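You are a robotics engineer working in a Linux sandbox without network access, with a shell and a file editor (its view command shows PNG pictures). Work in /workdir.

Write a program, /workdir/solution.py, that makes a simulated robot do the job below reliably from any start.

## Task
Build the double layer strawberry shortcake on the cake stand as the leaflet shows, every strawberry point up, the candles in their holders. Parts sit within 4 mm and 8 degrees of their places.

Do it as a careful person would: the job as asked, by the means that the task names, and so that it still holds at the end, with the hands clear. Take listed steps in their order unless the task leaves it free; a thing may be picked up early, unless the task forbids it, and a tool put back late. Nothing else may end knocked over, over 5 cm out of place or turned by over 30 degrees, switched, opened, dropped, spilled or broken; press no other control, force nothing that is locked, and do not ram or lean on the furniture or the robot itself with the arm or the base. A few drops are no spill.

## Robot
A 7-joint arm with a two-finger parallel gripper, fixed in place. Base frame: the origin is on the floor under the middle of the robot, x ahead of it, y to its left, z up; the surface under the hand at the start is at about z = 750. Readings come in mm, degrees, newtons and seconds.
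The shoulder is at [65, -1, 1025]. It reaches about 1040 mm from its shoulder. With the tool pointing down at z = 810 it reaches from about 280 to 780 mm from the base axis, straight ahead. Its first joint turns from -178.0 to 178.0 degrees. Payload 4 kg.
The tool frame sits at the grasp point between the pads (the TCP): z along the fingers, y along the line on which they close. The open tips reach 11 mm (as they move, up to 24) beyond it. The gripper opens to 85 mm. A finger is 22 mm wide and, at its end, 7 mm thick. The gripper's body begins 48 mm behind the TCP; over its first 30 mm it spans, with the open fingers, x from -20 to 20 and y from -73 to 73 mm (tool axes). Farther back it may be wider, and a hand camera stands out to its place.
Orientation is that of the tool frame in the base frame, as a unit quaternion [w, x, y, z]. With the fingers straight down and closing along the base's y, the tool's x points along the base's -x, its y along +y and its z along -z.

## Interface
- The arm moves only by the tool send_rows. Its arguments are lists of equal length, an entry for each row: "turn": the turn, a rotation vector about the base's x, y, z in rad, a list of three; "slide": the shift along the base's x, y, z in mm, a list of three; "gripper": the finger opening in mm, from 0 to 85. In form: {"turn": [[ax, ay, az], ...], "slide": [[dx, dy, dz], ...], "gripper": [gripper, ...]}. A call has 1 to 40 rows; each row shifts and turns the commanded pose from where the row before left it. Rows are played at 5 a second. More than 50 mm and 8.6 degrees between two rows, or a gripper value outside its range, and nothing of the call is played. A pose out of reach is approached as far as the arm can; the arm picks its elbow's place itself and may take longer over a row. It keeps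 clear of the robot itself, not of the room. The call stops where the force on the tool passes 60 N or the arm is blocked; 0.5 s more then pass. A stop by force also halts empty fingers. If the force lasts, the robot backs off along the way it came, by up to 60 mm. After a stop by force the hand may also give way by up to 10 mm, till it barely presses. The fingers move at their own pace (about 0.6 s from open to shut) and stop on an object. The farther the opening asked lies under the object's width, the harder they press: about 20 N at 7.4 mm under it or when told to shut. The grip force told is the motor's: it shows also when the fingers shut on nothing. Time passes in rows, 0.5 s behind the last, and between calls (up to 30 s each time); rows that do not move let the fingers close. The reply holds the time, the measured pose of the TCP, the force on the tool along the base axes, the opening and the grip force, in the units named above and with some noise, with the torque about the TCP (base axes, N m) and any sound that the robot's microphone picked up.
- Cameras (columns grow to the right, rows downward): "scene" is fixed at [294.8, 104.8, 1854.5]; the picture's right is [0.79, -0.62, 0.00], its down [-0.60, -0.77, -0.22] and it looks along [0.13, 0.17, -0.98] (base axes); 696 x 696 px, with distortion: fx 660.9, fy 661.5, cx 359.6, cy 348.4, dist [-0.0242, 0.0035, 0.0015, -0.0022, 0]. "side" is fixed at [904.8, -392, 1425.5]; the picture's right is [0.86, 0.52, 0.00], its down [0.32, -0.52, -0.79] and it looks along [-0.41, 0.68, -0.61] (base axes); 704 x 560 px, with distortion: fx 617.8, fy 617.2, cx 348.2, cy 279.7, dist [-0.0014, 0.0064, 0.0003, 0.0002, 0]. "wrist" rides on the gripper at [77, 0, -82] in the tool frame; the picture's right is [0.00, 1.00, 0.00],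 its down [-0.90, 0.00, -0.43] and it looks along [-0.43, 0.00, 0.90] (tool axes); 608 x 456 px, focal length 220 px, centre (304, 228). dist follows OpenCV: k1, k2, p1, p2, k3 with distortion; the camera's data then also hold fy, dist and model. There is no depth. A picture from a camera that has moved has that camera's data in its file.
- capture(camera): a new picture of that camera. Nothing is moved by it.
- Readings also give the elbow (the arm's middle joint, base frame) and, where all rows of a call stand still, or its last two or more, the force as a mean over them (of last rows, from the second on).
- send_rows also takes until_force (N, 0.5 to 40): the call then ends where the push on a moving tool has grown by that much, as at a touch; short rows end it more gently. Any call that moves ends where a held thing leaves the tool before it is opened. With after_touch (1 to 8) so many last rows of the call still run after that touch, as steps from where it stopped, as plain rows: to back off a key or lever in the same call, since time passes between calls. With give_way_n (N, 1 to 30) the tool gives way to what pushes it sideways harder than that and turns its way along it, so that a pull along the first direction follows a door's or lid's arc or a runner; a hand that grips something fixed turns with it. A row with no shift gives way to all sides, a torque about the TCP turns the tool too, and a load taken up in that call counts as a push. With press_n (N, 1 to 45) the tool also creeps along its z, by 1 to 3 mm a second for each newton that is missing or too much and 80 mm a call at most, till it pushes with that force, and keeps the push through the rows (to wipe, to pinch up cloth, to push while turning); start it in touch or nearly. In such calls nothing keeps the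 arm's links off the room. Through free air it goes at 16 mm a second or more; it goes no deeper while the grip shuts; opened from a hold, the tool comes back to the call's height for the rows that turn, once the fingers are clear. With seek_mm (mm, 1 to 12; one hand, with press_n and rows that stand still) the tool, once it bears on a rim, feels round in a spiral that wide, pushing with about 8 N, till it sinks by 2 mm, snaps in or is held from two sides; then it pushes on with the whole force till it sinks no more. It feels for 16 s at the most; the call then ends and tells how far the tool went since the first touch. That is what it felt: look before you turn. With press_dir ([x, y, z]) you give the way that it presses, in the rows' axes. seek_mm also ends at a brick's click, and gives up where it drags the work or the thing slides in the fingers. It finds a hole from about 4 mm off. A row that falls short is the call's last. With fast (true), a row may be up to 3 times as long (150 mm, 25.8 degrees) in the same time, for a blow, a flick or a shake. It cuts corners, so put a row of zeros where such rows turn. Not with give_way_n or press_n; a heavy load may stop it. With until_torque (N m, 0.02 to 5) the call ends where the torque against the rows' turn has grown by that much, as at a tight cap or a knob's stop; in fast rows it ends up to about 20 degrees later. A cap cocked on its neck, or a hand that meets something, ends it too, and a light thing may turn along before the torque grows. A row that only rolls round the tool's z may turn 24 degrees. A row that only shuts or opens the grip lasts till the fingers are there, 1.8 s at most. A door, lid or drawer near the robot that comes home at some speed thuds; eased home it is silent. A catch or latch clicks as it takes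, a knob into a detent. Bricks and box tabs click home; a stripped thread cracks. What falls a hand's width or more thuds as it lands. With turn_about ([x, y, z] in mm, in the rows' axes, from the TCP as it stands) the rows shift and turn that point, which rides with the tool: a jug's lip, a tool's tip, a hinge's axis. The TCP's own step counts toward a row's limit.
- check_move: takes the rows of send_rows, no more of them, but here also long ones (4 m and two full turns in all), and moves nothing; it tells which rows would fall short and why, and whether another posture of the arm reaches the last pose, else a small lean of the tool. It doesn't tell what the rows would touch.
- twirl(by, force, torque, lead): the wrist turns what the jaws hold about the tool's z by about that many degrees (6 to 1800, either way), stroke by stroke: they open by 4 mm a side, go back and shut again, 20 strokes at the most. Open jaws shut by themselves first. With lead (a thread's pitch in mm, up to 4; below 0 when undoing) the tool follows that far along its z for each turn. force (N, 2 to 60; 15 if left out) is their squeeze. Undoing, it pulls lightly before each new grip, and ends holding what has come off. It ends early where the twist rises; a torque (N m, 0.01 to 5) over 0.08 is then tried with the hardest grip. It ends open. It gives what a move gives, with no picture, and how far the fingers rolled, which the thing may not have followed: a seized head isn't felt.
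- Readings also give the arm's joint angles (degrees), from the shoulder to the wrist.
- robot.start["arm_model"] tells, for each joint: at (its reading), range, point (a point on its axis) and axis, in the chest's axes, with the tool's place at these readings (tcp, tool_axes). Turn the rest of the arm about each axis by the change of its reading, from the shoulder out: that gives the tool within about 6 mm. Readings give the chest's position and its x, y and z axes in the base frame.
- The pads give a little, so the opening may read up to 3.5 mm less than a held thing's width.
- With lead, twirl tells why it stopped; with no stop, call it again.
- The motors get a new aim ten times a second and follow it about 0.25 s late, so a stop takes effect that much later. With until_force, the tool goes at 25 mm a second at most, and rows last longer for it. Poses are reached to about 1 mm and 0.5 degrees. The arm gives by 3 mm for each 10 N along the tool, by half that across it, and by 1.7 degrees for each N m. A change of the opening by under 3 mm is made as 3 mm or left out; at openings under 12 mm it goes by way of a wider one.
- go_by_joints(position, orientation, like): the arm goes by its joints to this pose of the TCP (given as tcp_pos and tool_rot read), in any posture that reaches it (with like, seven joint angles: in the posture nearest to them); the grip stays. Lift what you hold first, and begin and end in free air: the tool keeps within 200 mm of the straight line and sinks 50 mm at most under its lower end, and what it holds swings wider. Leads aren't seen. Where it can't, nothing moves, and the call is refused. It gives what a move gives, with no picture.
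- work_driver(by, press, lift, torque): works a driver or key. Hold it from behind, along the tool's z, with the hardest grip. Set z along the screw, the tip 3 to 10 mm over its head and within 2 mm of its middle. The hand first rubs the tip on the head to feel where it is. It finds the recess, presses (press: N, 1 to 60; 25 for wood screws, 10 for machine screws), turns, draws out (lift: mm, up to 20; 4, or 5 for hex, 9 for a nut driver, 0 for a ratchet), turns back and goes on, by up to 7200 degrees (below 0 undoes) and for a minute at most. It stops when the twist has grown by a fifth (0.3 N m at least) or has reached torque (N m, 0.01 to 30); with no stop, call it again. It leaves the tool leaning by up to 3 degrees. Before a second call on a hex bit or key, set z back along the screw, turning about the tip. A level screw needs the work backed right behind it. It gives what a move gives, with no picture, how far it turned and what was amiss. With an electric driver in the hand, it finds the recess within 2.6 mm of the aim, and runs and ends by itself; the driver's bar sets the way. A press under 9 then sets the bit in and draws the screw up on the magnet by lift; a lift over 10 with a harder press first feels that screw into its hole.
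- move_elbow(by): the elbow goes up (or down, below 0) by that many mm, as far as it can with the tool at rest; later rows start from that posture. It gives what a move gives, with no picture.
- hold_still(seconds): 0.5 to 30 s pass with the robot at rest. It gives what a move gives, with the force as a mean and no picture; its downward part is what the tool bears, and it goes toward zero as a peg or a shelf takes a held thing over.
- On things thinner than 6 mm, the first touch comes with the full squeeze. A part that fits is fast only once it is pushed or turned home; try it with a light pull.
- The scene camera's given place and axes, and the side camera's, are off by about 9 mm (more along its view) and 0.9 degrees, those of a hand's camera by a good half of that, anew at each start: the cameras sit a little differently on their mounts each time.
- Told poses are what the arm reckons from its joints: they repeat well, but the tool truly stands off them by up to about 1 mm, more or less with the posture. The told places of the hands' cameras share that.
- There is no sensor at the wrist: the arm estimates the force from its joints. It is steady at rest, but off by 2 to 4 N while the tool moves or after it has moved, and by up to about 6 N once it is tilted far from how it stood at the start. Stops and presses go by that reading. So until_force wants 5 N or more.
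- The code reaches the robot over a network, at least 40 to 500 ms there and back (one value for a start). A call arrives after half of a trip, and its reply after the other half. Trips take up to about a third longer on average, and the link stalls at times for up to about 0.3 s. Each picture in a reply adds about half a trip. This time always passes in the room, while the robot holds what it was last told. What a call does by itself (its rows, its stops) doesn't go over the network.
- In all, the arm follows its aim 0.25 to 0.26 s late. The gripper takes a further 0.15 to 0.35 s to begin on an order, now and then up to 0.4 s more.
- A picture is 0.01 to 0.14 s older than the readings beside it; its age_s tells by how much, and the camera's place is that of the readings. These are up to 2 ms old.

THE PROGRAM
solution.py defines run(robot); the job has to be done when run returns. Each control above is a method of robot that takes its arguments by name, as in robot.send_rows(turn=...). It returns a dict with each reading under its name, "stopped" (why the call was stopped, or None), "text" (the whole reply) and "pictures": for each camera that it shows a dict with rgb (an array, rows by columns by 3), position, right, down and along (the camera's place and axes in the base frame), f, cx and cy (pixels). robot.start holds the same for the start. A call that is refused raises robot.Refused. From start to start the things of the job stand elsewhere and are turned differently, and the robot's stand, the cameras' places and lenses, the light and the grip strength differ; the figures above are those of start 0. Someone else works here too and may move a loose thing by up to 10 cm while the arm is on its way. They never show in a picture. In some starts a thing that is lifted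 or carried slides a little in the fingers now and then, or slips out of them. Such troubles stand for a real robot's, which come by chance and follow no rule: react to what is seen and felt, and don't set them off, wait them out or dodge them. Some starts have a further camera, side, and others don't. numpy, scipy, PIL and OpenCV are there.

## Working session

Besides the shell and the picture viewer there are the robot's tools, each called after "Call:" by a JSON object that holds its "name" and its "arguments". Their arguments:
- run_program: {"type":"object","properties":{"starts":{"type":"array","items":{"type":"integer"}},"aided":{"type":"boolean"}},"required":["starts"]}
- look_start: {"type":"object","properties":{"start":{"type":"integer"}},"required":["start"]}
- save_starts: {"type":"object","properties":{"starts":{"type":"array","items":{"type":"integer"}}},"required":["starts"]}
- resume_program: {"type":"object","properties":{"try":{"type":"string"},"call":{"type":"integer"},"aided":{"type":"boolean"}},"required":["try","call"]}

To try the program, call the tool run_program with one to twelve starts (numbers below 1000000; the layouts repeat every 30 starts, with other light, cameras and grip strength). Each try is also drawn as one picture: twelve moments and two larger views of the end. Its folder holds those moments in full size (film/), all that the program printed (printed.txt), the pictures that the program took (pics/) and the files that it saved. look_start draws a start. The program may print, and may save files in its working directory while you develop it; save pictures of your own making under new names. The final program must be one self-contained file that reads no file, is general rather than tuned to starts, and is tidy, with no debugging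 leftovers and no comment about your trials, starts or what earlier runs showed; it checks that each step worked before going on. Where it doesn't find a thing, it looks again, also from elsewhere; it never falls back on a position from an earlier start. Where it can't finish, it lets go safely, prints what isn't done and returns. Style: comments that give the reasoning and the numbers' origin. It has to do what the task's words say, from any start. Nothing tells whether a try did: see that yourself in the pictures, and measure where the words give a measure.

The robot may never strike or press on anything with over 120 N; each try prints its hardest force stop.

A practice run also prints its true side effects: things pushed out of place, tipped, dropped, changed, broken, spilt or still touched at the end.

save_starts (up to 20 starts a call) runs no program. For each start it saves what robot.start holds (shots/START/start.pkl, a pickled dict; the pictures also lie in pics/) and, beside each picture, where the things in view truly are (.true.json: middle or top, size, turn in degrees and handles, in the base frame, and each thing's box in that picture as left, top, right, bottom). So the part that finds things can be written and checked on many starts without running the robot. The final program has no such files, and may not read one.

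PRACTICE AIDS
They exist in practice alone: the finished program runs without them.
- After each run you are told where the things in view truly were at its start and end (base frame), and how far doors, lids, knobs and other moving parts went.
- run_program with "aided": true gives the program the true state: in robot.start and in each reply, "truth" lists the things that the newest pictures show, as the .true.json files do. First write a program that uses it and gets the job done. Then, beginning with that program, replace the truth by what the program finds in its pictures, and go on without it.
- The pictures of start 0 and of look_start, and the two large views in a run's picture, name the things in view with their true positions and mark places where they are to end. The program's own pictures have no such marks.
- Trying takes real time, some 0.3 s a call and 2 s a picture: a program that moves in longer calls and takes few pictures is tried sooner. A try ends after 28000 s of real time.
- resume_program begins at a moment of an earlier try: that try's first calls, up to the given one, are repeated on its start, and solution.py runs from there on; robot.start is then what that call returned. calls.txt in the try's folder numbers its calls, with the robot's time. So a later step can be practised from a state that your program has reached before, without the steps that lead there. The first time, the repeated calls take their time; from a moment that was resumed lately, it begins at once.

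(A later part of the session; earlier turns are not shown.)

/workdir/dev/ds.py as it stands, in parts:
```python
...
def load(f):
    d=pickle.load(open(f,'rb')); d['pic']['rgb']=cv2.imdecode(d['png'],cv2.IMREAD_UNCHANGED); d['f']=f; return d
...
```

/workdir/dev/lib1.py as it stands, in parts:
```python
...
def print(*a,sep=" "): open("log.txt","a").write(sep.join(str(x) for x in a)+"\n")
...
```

```bash
cd /workdir && for s in 11 13 3 18; do echo == $s; grep -E "HANG|TOUCH|mount|Error|Trouble|STOP" runs/056_start$s/log.txt | grep -v "moved t.*xx" | awk '!/moved/ || ++n%3==0' | cut -c1-150; done; grep "grip exp" runs/056_start11/log.txt
```

```text
== 11
  STOP feel_height stopped in row 28: the force on the tool changed by as much  [552.4, 377.1, 810.3] 0.0 33.6
  mount [ 7.   3.4  7.8 -0.1 -0.  -0.1] board 761.8 strength 33.8 14 [[452.94513579477945, 198.69701611859622, 770.8], [417.57524486317135, 234.206115
  STOP exp2 stopped in row 15: the force on the tool changed by as much  [549.1, 365.3, 810.4] 0.0 33.7
TOUCH2 761.9 [-0.4, 0.1, 2.5]
TOUCH2 761.9 [-0.1, 0.3, 2.2]
HANG 0 28.5 pinched t0.0 w12.8/6.2 slide [-0.5  1.1 -4.4] turn [-1.7  3.1  1.7] share 0.22
HANG 0 28.5 rolled t7.8 w12.8/5.4 slide [-1.5  1.6 -5.3] turn [-1.7  3.   2.3] share 0.23
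HANG 0 28.5 moved t15.0 w12.8/6.0 slide [-2.6  2.4 -8.4] turn [-0.2  3.3  2.2] share 0.24
HANG 0 28.5 moved t22.3 w12.8/6.0 slide [ -4.1   0.2 -16.1] turn [ 4.8  7.4 -1.3] share 0.24
HANG 0 28.5 down t34.4 w12.8/6.2 slide [ -6.9  -0.1 -20.7] turn [-2.5  8.6  0.9] share 0.26
HANG 1 24 pinched t0.0 w12.8/5.9 slide [-0.8  0.3 -5. ] turn [-1.1  3.6  2.1] share 0.24
HANG 1 24 rolled t7.8 w12.8/6.0 slide [-1.5  0.9 -6.4] turn [-0.8  4.5  3.7] share 0.24
HANG 1 24 moved t12.4 w12.8/5.9 slide [-1.7  0.3 -5.5] turn [-0.2  2.5  3.9] share 0.22
HANG 1 24 moved t19.7 w12.8/5.4 slide [-1.9  0.4 -6.1] turn [-0.5  3.7  4.4] share 0.25
HANG 1 24 down t34.3 w12.8/5.7 slide [-3.5 -0.1 -7. ] turn [-1.5  3.1  4.2] share 0.25
HANG 2 28.5 pinched t0.0 w12.8/5.0 slide [-0.3  0.6 -2.9] turn [-1.5  2.5  1.7] share 0.23
HANG 2 28.5 rolled t7.8 w12.8/4.5 slide [-1.2  1.6 -3.9] turn [-2.3  2.   2.4] share 0.23
HANG 2 28.5 moved t10.0 w12.8/5.4 slide [-2.4  1.3 -7.4] turn [-1.4  4.   2.4] share 0.23
HANG 2 28.5 moved t17.4 w12.8/5.3 slide [ -3.4   1.2 -11.2] turn [1.8 4.8 1.3] share 0.23
HANG 2 28.5 moved t24.7 w12.8/4.7 slide [ -7.5   0.4 -24.7] turn [ 0.  10.9 -0.3] share 0.25
  STOP exp2 stopped in row 10: the held thing left the tool; the command [743.0, 146.4, 894.3] 12.8 5.6
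HANG 2 28.5 down t36.5 w12.8/5.7 slide [ -8.5   0.1 -21.4] turn [ 0.   8.3 -0.6] share 0.24
HANG 3 24 pinched t0.0 w26.4/0.1 slide [-0.1 -0.1 -4.4] turn [-2.3  2.4  2.4] share 0.26
HANG dropped 7.899999999999977
== 13
  STOP feel_height stopped in row 30: the force on the tool changed by as much  [552.2, 361.2, 808.7] 0.0 33.2
  mount [-8.4 -1.4 -3.3 -0.4 -0.   0. ] board 760.2 strength 33.0 14 [[451.8584270322708, 199.38532129554514, 769.2], [416.65638361067414, 234.6063594
  STOP exp2 stopped in row 17: the force on the tool changed by as much  [546.5, 365.4, 809.0] 0.0 29.2
TOUCH2 760.5 [-0.2, 0.6, 1.1]
TOUCH2 760.5 [-0.4, 0.7, 0.5]
HANG 0 28.5 pinched t0.0 w12.9/5.6 slide [ 0.2  0.8 -3.8] turn [-2.5  4.2  0.3] share 0.25
HANG 0 28.5 rolled t7.8 w12.5/6.3 slide [ 1.1  3.3 -3.8] turn [-4.   4.9  0.3] share 0.27
HANG 0 28.5 moved t14.4 w12.5/5.7 slide [ 0.2  2.7 -5.3] turn [-4.6  6.7  0.3] share 0.28
HANG 0 28.5 moved t21.3 w12.5/6.1 slide [ 0.5  2.9 -4.5] turn [-4.4  7.3 -0.1] share 0.27
HANG 0 28.5 down t33.0 w12.5/5.9 slide [-0.4  2.3 -7.4] turn [-6.   9.2 -1.2] share 0.27
HANG 1 24 pinched t0.0 w12.9/5.6 slide [-1.2 -1.1 -3.9] turn [ 0.7  3.4 -1. ] share 0.27
HANG 1 24 rolled t7.8 w12.9/5.6 slide [-2.7 -1.6 -7.6] turn [ 1.8  5.  -3.1] share 0.27
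HANG 1 24 moved t12.2 w12.9/5.6 slide [ -3.7  -1.8 -10.3] turn [ 1.4  5.9 -3.4] share 0.24
HANG 1 24 moved t19.0 w12.9/5.1 slide [ -5.3  -2.3 -13.8] turn [-1.6  3.7 -3.2] share 0.27
  STOP exp2 stopped in row 13: the held thing left the tool; the command [749.4, 155.1, 885.9] 12.9 5.6
HANG 1 24 down t35.4 w12.9/6.4 slide [ -9.1   0.7 -22.9] turn [-9.9  7.4  1. ] share 0.29
HANG 2 28.5 pinched t0.0 w12.5/6.6 slide [-2.9 -1.2 -4.4] turn [-0.3  2.  -0.6] share 0.28
HANG 2 28.5 rolled t7.7 w12.5/5.6 slide [-3.7  0.8 -7. ] turn [-2.   2.1  0.8] share 0.25
HANG 2 28.5 moved t9.8 w12.5/6.1 slide [-3.8  2.  -6.7] turn [-4.4  1.3  2.9] share 0.26
HANG 2 28.5 moved t16.7 w12.5/6.1 slide [-3.3  1.7 -5.6] turn [-6.8  2.   3.4] share 0.25
HANG 2 28.5 moved t23.5 w12.5/6.3 slide [ -5.9  -1.  -11.2] turn [-10.5   5.3   3.7] share 0.28
HANG 2 28.5 down t33.1 w12.5/5.6 slide [ -7.4  -0.8 -14.9] turn [-10.    9.4   4. ] share 0.32
HANG 3 24 pinched t0.0 w12.5/6.6 slide [-1.8 -1.2 -5.7] turn [ 0.7  3.7 -1.5] share 0.26
HANG 3 24 rolled t7.8 w12.5/6.5 slide [-2.4 -1.6 -8. ] turn [ 2.   4.4 -3.5] share 0.29
HANG 3 24 moved t14.4 w12.5/6.1 slide [ -3.4  -1.4 -11.9] turn [ 9.2  5.7 -5.6] share 0.23
HANG 3 24 moved t21.4 w12.5/6.5 slide [ -4.8  -0.8 -16.2] turn [ 9.7  9.  -3.7] share 0.27
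  STOP exp2 stopped in row 13: the held thing left the tool; the command [744.3, 148.8, 877.8] 12.9 5.3
HANG 3 24 down t35.8 w12.9/5.4 slide [ -3.5  -1.3 -14.9] turn [10.8  9.8 -5.5] share 0.29
== 3
  STOP feel_height stopped in row 29: the force on the tool changed by as much  [552.9, 369.2, 809.6] 0.0 18.9
  mount [-2.9 -0.5 -1.  -0.3  0.3 -0.2] board 761.1 strength 18.6 14 [[451.40019444634885, 199.070046795183, 770.1], [416.5125235703914, 234.455705496
  STOP exp2 stopped in row 19: the force on the tool changed by as much  [546.6, 364.0, 809.5] 0.0 20.9
TOUCH2 761.0 [0.3, -1.0, 1.4]
TOUCH2 761.0 [0.4, -1.0, 1.3]
HANG 0 28.5 pinched t0.0 w12.9/6.5 slide [-1.1 -1.2 -3.6] turn [ 0.3  1.8 -0.8] share 0.28
HANG 0 28.5 rolled t7.2 w12.9/5.6 slide [-1.1 -1.  -4.2] turn [-0.7  3.2 -1.8] share 0.25
HANG 0 28.5 moved t12.6 w12.9/6.5 slide [-3.5 -0.3 -6.8] turn [-4.4  2.8 -4.4] share 0.29
HANG 0 28.5 moved t18.1 w12.9/6.6 slide [-4.  -0.5 -8.5] turn [-7.2  0.1 -3.8] share 0.28
HANG 0 28.5 down t28.8 w12.9/6.2 slide [ -6.6  -0.3 -11.4] turn [-7.7  0.7 -3. ] share 0.27
HANG 1 24 pinched t0.0 w12.9/7.5 slide [-1.4 -1.1 -6.2] turn [-0.5  3.4  0.7] share 0.25
HANG 1 24 rolled t7.2 w12.9/7.1 slide [-1.3 -1.8 -6.1] turn [ 1.2  2.7 -0.7] share 0.26
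HANG 1 24 moved t10.7 w12.9/6.7 slide [-2.8 -1.9 -9.6] turn [-2.2  0.5 -0.2] share 0.26
HANG 1 24 moved t16.2 w12.9/6.1 slide [ -3.7  -1.  -12.6] turn [-9.1 -2.2  0.5] share 0.28
HANG 1 24 down t28.7 w12.9/6.4 slide [ -6.2  -1.3 -13.6] turn [-7.7 -1.8  1.3] share 0.28
HANG 2 28.5 pinched t0.0 w12.9/6.5 slide [-1.4 -1.1 -3.8] turn [-0.4  2.1 -0.8] share 0.28
HANG 2 28.5 rolled t7.2 w12.9/6.6 slide [-0.5 -0.7 -1.8] turn [ 0.6  2.6 -3.8] share 0.25
HANG 2 28.5 moved t8.9 w12.9/6.5 slide [-2.5 -0.8 -4.6] turn [ 0.9  4.3 -4.6] share 0.26
HANG 2 28.5 moved t14.4 w12.9/6.5 slide [-2.  -0.2 -2.8] turn [ 0.6  4.7 -5.3] share 0.26
HANG 2 28.5 moved t19.9 w12.9/6.9 slide [-2.6  0.  -4.2] turn [-1.5  7.4 -5.1] share 0.28
HANG 2 28.5 down t28.7 w12.9/6.6 slide [-3.8 -0.5 -5.7] turn [-2.5  8.1 -5.2] share 0.30
HANG 3 24 pinched t0.0 w12.9/6.5 slide [-1.5  0.4 -5.2] turn [-0.9  1.8  1.9] share 0.27
HANG 3 24 rolled t7.3 w12.9/6.1 slide [-1.5  1.8 -6.1] turn [-1.   1.3  2.7] share 0.26
HANG 3 24 moved t12.5 w12.9/6.3 slide [-2.4  1.  -8.7] turn [-1.4 -0.9  3.5] share 0.26
HANG 3 24 moved t18.0 w12.9/6.0 slide [ -6.   -1.2 -25.8] turn [-0.4  7.8  1.7] share 0.26
HANG 3 24 down t28.6 w12.9/6.8 slide [ -6.5  -3.  -26.4] turn [0.9 5.8 0.9] share 0.28
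== 18
  STOP feel_height stopped in row 29: the force on the tool changed by as much  [553.0, 368.4, 809.8] 0.0 16.9
  mount [ 1.7 -0.7  9.4 -0.1 -0.2  0.1] board 761.3 strength 17.1 14 [[452.12225627281, 199.74920654059224, 770.3], [416.7483858135245, 234.5288758309
  STOP exp2 stopped in row 17: the force on the tool changed by as much  [546.9, 365.6, 809.8] 0.0 18.3
TOUCH2 761.3 [0.9, -0.8, 1.7]
TOUCH2 761.3 [0.9, -0.7, 1.0]
HANG 0 28.5 pinched t0.0 w12.5/8.3 slide [-0.8 -1.6 -6.7] turn [ 1.4  1.6 -1.7] share 0.22
HANG 0 28.5 rolled t7.7 w12.5/7.3 slide [ -0.8  -2.2 -10.6] turn [ 1.2  3.6 -1.9] share 0.22
HANG 0 28.5 moved t14.3 w12.5/6.4 slide [ -3.   -1.3 -13.6] turn [-4.7  2.1 -0.8] share 0.21
HANG 0 28.5 moved t21.1 w12.5/7.2 slide [ -3.3  -1.1 -15.1] turn [-4.5  3.  -0.8] share 0.22
HANG 0 28.5 down t32.8 w12.5/6.6 slide [ -3.8   0.7 -20.7] turn [-6.2  5.5 -0.1] share 0.23
HANG 1 24 pinched t0.0 w12.5/6.5 slide [-1.7 -1.2 -5.2] turn [ 0.2  1.3 -3.1] share 0.25
HANG 1 24 rolled t7.6 w12.5/6.8 slide [-2.9 -0.8 -9.3] turn [ 0.3  3.2 -3. ] share 0.21
HANG 1 24 moved t12.0 w12.5/6.6 slide [ -3.5  -0.5 -13.1] turn [-1.9  3.5 -2.8] share 0.22
HANG 1 24 moved t18.8 w12.5/6.8 slide [ -5.3  -0.3 -18. ] turn [-4.   4.6 -1.8] share 0.22
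HANG 1 24 down t32.8 w12.5/6.8 slide [ -6.    1.5 -23. ] turn [-3.6  8.3 -1. ] share 0.24
HANG 2 28.5 pinched t0.0 w12.5/6.4 slide [-1.2 -1.8 -6.7] turn [ 1.4  1.4 -1.3] share 0.21
HANG 2 28.5 rolled t7.7 w12.5/6.5 slide [-1.2 -1.1 -9.6] turn [ 0.6  2.3 -2.4] share 0.20
HANG 2 28.5 moved t9.8 w12.5/6.5 slide [ -2.   -1.2 -11.7] turn [ 0.2  2.5 -2. ] share 0.20
HANG 2 28.5 moved t16.7 w12.5/6.8 slide [ -1.9  -0.7 -14.6] turn [-4.1  2.2 -1. ] share 0.22
HANG 2 28.5 moved t23.5 w12.5/6.5 slide [ -1.    1.9 -19.8] turn [-6.8  5.2 -0. ] share 0.23
HANG 2 28.5 down t33.0 w12.5/7.0 slide [ -3.1   1.7 -21.2] turn [-7.3  5.5 -0.3] share 0.26
HANG 3 24 pinched t0.0 w12.5/7.7 slide [-2.2 -1.5 -6.7] turn [ 0.7  2.3 -3. ] share 0.25
HANG 3 24 rolled t7.7 w12.5/6.8 slide [ -2.2  -1.  -10.3] turn [-0.2  3.6 -3.5] share 0.22
HANG 3 24 moved t14.2 w12.5/7.8 slide [ -3.6  -0.9 -13.2] turn [-3.4  2.9 -2.8] share 0.22
HANG 3 24 moved t21.0 w12.5/7.0 slide [ -3.7  -0.4 -15.2] turn [-4.9  2.6 -2.3] share 0.22
HANG 3 24 down t32.6 w12.5/7.2 slide [ -4.5   1.  -22. ] turn [-2.6  8.6 -1.3] share 0.25
  grip exp2 -1 -> 0.0/33.7 Fz 2.2
  grip exp2 11.8 -> 14.1/16.6 Fz -0.5
  grip exp2 -1 -> 12.8/6.2 Fz -0.5
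  grip exp2 -1 -> 12.8/6.2 Fz -0.5
  grip exp2 26.0 -> 25.5/0.0 Fz 2.6
  grip exp2 -1 -> 25.5/0.1 Fz 2.7
  grip exp2 11.8 -> 14.1/16.5 Fz 3.2
  grip exp2 -1 -> 12.8/5.7 Fz 3.2
  grip exp2 -1 -> 12.8/5.9 Fz 3.3
  grip exp2 26.0 -> 25.5/0.0 Fz 1.3
  grip exp2 -1 -> 25.5/0.1 Fz 1.3
  grip exp2 11.8 -> 14.1/16.9 Fz 1.1
  grip exp2 -1 -> 12.3/7.1 Fz 1.1
  grip exp2 -1 -> 12.8/5.0 Fz 1.0
  grip exp2 -1 -> 12.8/5.4 Fz -2.5
  grip exp2 26.0 -> 25.5/0.0 Fz 2.4
  grip exp2 -1 -> 25.5/0.1 Fz 2.5
  grip exp2 11.8 -> 12.8/8.5 Fz 2.4
  grip exp2 -1 -> 12.3/6.5 Fz 2.8
  grip exp2 -1 -> 14.3/0.0 Fz 2.8
  grip exp2 26.0 -> 26.4/0.1 Fz 1.2
  grip exp2 -1 -> 26.4/0.1 Fz 1.4
  grip exp2 11.5 -> 12.3/4.6 Fz 1.7
  grip exp2 -1 -> 12.1/2.6 Fz 2.4
  grip exp2 -1 -> 12.3/3.5 Fz 1.3
  grip exp2 26.0 -> 26.0/0.0 Fz 0.9
  grip exp2 -1 -> 26.0/0.1 Fz 1.0
  grip exp2 11.2 -> 12.3/4.8 Fz 1.2
  grip exp2 -1 -> 11.7/2.8 Fz 1.6
  grip exp2 -1 -> 12.1/3.1 Fz 1.4
  grip exp2 26.0 -> 26.0/0.2 Fz 1.5
  grip exp2 -1 -> 26.0/0.0 Fz 1.5
  grip exp2 10.9 -> 12.1/22.5 Fz 2.0
  grip exp2 -1 -> 12.1/2.6 Fz 2.2
  grip exp2 -1 -> 12.1/3.6 Fz 1.9
  grip exp2 26.0 -> 25.5/0.1 Fz 1.9
  grip exp2 -1 -> 26.0/0.1 Fz 2.0
  grip exp2 10.6 -> 11.2/12.9 Fz 3.8
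  grip exp2 -1 -> 11.7/3.6 Fz 2.4
  grip exp2 -1 -> 11.7/3.1 Fz 2.4
  grip exp2 26.0 -> 26.4/0.1 Fz 2.1
  grip exp2 -1 -> 26.4/0.1 Fz 2.0
  grip exp2 26.0 -> 26.4/0.0 Fz -1.2
  grip exp2 -1 -> 26.4/0.1 Fz -1.1
```

```bash
cd /workdir && cat dev/s3.py | head -30; ls runs/056_start5/*.pkl | sed -n 10,60p | xargs -n1 basename | tr '\n' ' '; for s in 1 2 3 4 5 7 8 10 11 13 17 18; do echo -n "$s: "; grep -E "fit place_berry BERRY" runs/054_start$s/log.txt | awk '{print}' | python -c "
import sys,re,numpy as np
o=[]
for l in sys.stdin:
    m=re.search(r'moved \[(.*?)\]',l); v=np.array(m.group(1).split(),float)
    if np.linalg.norm(v)>1.6: o.append(v.tolist())
print(o)"; grep -c RAISE runs/054_start$s/log.txt; done
```

```text
import sys,pickle,glob
exec(''.join(open(f).read() for f in sorted(glob.glob('/workdir/src/p[0-9]_*.py'))))
np.set_printoptions(precision=1,suppress=True,linewidth=200)
def V(f):
    d=pickle.load(open(f,'rb')); p=dict(d['pic']); p['rgb']=cv2.imdecode(d['png'],1); return View(p,d['mount']),d
if __name__=='__main__':
  for ns,spot in (((59,60,61),(193,458,775)),((64,65,66),(193,458,775)),((69,70,71),(362,574,801))):
    views=[V(glob.glob(f'runs/044_start3/{n:03d}_*.pkl')[0])[0] for n in ns]
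    patches=[min(blobs(red_mask(v),25),key=lambda p:apart(v.on_level(p.mean(0),spot[2]),spot)) for v in views]
    middle=crossing(views,patches); print(ns,middle)
    for axis in [UP,-UP]+[flat(a) for a in range(0,360,45)]:
        p,s=fit(views,BERRY,pointed(middle-13*axis,axis),range(5),(5,3,2,2)); print('  ',axis,p.pos,p.rot[:,2]*100,round(s,2))
010_find_layer.pkl 011_find_layer.pkl 012_exp2.pkl 013_see.pkl 014_see.pkl 015_see.pkl 016_see.pkl 017_see.pkl 018_see.pkl 019_see.pkl 020_see.pkl 021_see.pkl 022_see.pkl 023_find_layer.pkl 024_exp2.pkl 025_see.pkl 026_see.pkl 027_see.pkl 028_see.pkl 029_find_layer.pkl 030_exp2.pkl 031_see.pkl 032_see.pkl 033_see.pkl 034_see.pkl 035_see.pkl 036_see.pkl 037_see.pkl 038_find_layer.pkl 039_exp2.pkl 040_see.pkl 041_see.pkl 042_see.pkl 043_see.pkl 044_see.pkl 045_see.pkl 046_see.pkl 047_see.pkl 048_see.pkl 1: []
1
2: [[-1.0, -1.5, 0.0]]
1
3: [[-1.7, 0.2, 0.0], [-1.4, -1.4, 0.0], [0.2, -1.8, 0.0]]
1
4: [[-1.1, -1.2, 0.0], [-1.5, 0.6, 0.0], [1.9, -0.5, 2.2]]
1
5: [[-0.4, -1.9, 0.0]]
1
7: []
0
8: []
1
10: [[-1.2, -1.2, 0.0], [-1.3, -1.6, 0.0]]
0
11: []
1
13: [[-1.8, -1.1, 0.0]]
1
17: [[1.4, -0.8, 0.0], [-0.2, 1.9, 2.2], [0.2, -1.6, 0.0]]
0
18: [[1.6, -1.6, 2.4], [-1.1, -2.0, 0.0]]
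2
```

```bash
cd /workdir && cat > dev/m5.py <<'E'
import sys,pickle,glob,cv2,numpy as np
run=sys.argv[1]; ns=[int(a) for a in sys.argv[2:]]
ims=[]
for n in ns:
    d=pickle.load(open(glob.glob(f'{run}/{n:03d}_*.pkl')[0],'rb')); im=cv2.imdecode(d['png'],1)[...,::-1]
    ims.append(cv2.resize(im[170:370,204:404],None,fx=2,fy=2,interpolation=cv2.INTER_CUBIC))
while len(ims)%4: ims.append(ims[0]*0)
cv2.imwrite('view/m.png',np.vstack([np.hstack(ims[k:k+4]) for k in range(0,len(ims),4)]))
E
python dev/m5.py runs/056_start5 13 14 17 21 31 32 35 37; grep -h RAISE runs/054_start*/log.txt | cut -c1-100
```

```text
  RAISE place_berry Dropped('the berry is no longer where it was')
  RAISE place_bottom Trouble('the bottom layer could not be drawn onto the stand')
  RAISE place_berry Dropped('the berry is no longer where it was')
  RAISE place_berry Dropped('the berry is not in the fingers')
  RAISE place_berry Dropped('the berry is not in the fingers')
  RAISE place_berry Dropped('there was no berry between the fingers')
  RAISE place_berry Dropped('what was held slipped out of the fingers')
  RAISE place_berry Dropped('the berry is no longer where it was')
  RAISE place_berry Dropped('the berry is no longer where it was')
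  RAISE place_berry Dropped('the berry is no longer where it was')
```

View /workdir/view/m.png

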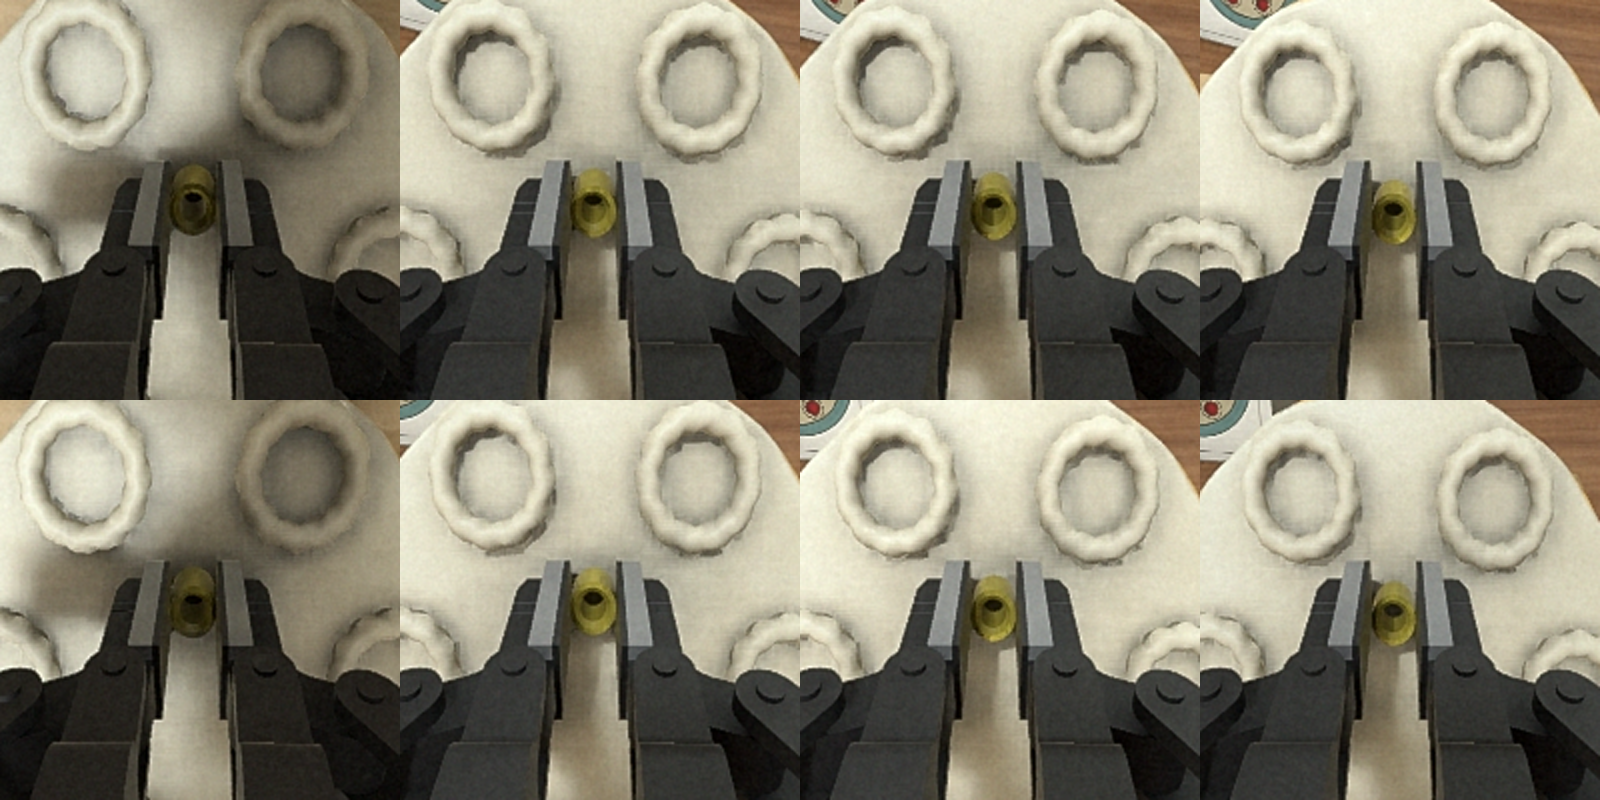

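```bash
cd /workdir && ls runs | tr '\n' ' '; ls old; for r in $(ls runs | head -48); do f=runs/$r/printed.txt; echo "$r $(wc -l <$f) $(head -c 150 $f | tr '\n' '|')"; done | cut -c1-170
```

```text
002_start0 003_start0 004_start0 005_start0 006_start0 007_start0 008_start0 009_start0 010_start0 011_start0 012_start0 013_start0 014_start0 015_start0 016_start0 017_start0 018_start1 019_start11 019_start13 019_start2 019_start3 019_start4 019_start5 019_start6 019_start7 020_start11 020_start13 020_start5 021_start11 021_start13 022_start13 023_start13 024_start11 024_start13 024_start7 025_start13 025_start5 026_start13 027_start11 027_start13 028_start11 029_start11 030_start11 031_start11 032_start11 032_start4 032_start7 033_start11 033_start7 034_start11 035_start2 036_start13 036_start2 036_start5 036_start6 037_start3 038_start11 038_start3 038_start5 039_start3 040_start13 040_start3 040_start5 041_start3 042_start3 043_start3 044_start3 045_start3 046_start3 047_start3 048_start3 049_start3 050_start3 051_start13 051_start3 052_start3 053_start7 054_start1 054_start10 054_start11 054_start13 054_start17 054_start18 054_start2 054_start3 054_start4 054_start5 054_start7 054_start8 055_start1 055_start11 055_start13 055_start3 055_start4 055_start5 056_start1 056_start11 056_start13 056_start18 056_start3 056_start4 056_start5 056_start8 src_037
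src_042
002_start0 25 ['cake stand', 'bottom sponge layer', 'top sponge layer', 'hulled strawberry', 'hulled strawberry', 'hulled strawberry', 'hulled strawberry', 'hulled 
003_start0 26  t 2.5 pos [260.5, 459.6, 899.7] err [ 0.5 -0.4 -0.3] F [-0.5, 0.1, -0.3] T [-0.01, -0.14, 0.0] w 85.1 gf 0.0 q [59.2, 34.4, -11.4, 87.8, 7.6, 58.4, 1
004_start0 30 home t 7.6 [298.1, 349.5, 950.1] err [0.1 0.5 0.1] F [-1.3, 0.6, -0.1] g 85.0 w 85.1 gf 0.1 [20.5, 30.8, -53.1, 97.6, 26.9, 65.5, -36.1] []|at t 11.1 
005_start0 33 home t 6.3 [298.0, 349.1, 950.2] err [0.  0.1 0.2] F [-1.1, 1.6, -0.1] g 85.0 w 85.1 gf 0.1 [55.9, 21.0, 0.7, 99.1, -0.6, 60.0, -9.8] []|mound t 10.8 
006_start0 15 home t 6.3 [298.4, 348.9, 949.5] err [ 0.4 -0.1 -0.5] F [-0.7, 1.4, -0.6] g 85.0 w 85.1 gf 0.1 [56.3, 21.0, 1.3, 99.3, -0.7, 59.7, -9.5] []|over t 11.
007_start0 29 h 20 865.2 [(58, 58.3, 0.1), (55, 56.4, 3.8)]|h 15 860.9 [(61, 61.6, 0.4), (58, 59.7, 3.2)]|h 10 855.8 [(64, 64.8, 0.4), (61, 62.3, 3.8)]|h 6 851.1 [(
008_start0 14 grip [363.7, 584.1, 848.7] F [-1.2, -0.9, 1.0] g 54 w 57.2 gf 9.2  []|still [364.3, 583.1, 848.9] F [-1.5, -1.5, 1.2] g 54 w 56.8 gf 6.9  []|lift [([3
009_start0 17 at [405.6, 516.3, 854.0] F [-0.7, 0.3, -0.7] g 42.0 w 42.0 gf 0.0 [49.5, 53.1, -15.5, 60.3, 13.5, 68.2, 58.3] []|grip [405.5, 516.3, 854.1] F [-0.7, 0
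010_start0 9 at [758.2, 169.4, 850.9] F [-0.1, 1.0, 0.4] g 85.0 w 85.1 gf 0.1 [10.0, 61.7, -2.2, 40.9, -5.0, 69.8, 45.5] []|60 [(61.6, 2.2), (61.6, 2.6), (61.6, 2.
011_start0 18 at [363.3, 583.8, 849.7] F [-0.9, 0.4, 1.1] g 76.0 w 76.0 gf 0.0  []|70 [(70.5, 0.0), (69.9, 0.0), (69.9, 0.0), (69.9, 0.1)] [363.3 583.8 849.8]|67 [(
012_start0 17 at [406.6, 515.5, 854.2] F [-0.1, 0.7, -0.5] g 42.0 w 42.0 gf 0.1 [57.4, 51.6, 3.5, 61.2, -3.2, 67.0, -21.6] []|28 [(27.9, 0.0), (27.9, 0.1), (27.9, 0
013_start0 17 at [776.6, 180.1, 852.4] F [-1.2, 1.1, 0.5] g 72.0 w 72.0 gf 0.0 [20.8, 59.2, 12.8, 47.8, -6.7, 59.4, -17.9] []|[776.78575216 180.14385762 851.6673433
014_start0 17 at [777.8, 180.5, 850.8] F [-0.9, 0.9, 0.4] g 72.0 w 72.0 gf 0.0 [19.7, 62.1, 12.4, 40.8, -7.3, 66.2, -17.7] []|[777.75976531 180.05864251 851.0424014
015_start0 16 at [777.1, 180.5, 851.4] F [-1.1, 1.0, 0.5] g 72.0 w 72.0 gf 0.0 [19.5, 61.6, 12.2, 41.8, -7.4, 65.5, -17.1] []|[777.75976531 180.05864251 851.0424014
016_start0 13 [(50.0, 6.2), (50.0, 6.2), (50.0, 6.3), (50.0, 6.4), (50.0, 6.2), (50.0, 5.6), (50.0, 6.4), (50.0, 7.2), (50.0, 6.0), (50.0, 6.5), (50.0, 6.0), (50.0,
017_start0 34 at [([547.0, 365.0, 777.0], -45.0, 0), ([546.0, 359.0, 822.0], -41.0, 0)] [546.0, 358.6, 846.9] F [-0.3, -0.4, 0.5] g 78.0 w 78.1 gf 0.0  []|68 [(68.0
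018_start1 46 over t7 [436.5, 293.3, 1041.1] F [0.2, 1.4, -0.4] g 85.0 w 85.2 gf 0.1|bottom ([361.0, 585.0, 825.0], -35.0, 0) ([544.0, 365.0, 777.0], -45.0, 0)|pinc
019_start11 0 
019_start13 0 
019_start2 0 
019_start3 0 
019_start4 0 
019_start5 0 
019_start6 0 
019_start7 0 
020_start11 9 Traceback (most recent call last):|  File "<frozen runpy>", line 203, in _run_module_as_main|  File "<frozen runpy>", line 88, in _run_code|  File "/o
020_start13 9 Traceback (most recent call last):|  File "<frozen runpy>", line 203, in _run_module_as_main|  File "<frozen runpy>", line 88, in _run_code|  File "/o
020_start5 9 Traceback (most recent call last):|  File "<frozen runpy>", line 203, in _run_module_as_main|  File "<frozen runpy>", line 88, in _run_code|  File "/o
021_start11 0 
021_start13 0 
022_start13 0 
023_start13 0 
024_start11 0 
024_start13 0 
024_start7 0 
025_start13 0 
025_start5 0 
026_start13 0 
027_start11 0 
027_start13 0 
028_start11 0 
029_start11 0 
030_start11 0 
031_start11 0 
032_start11 0 
032_start4 0 
032_start7 0 
033_start11 0 
```

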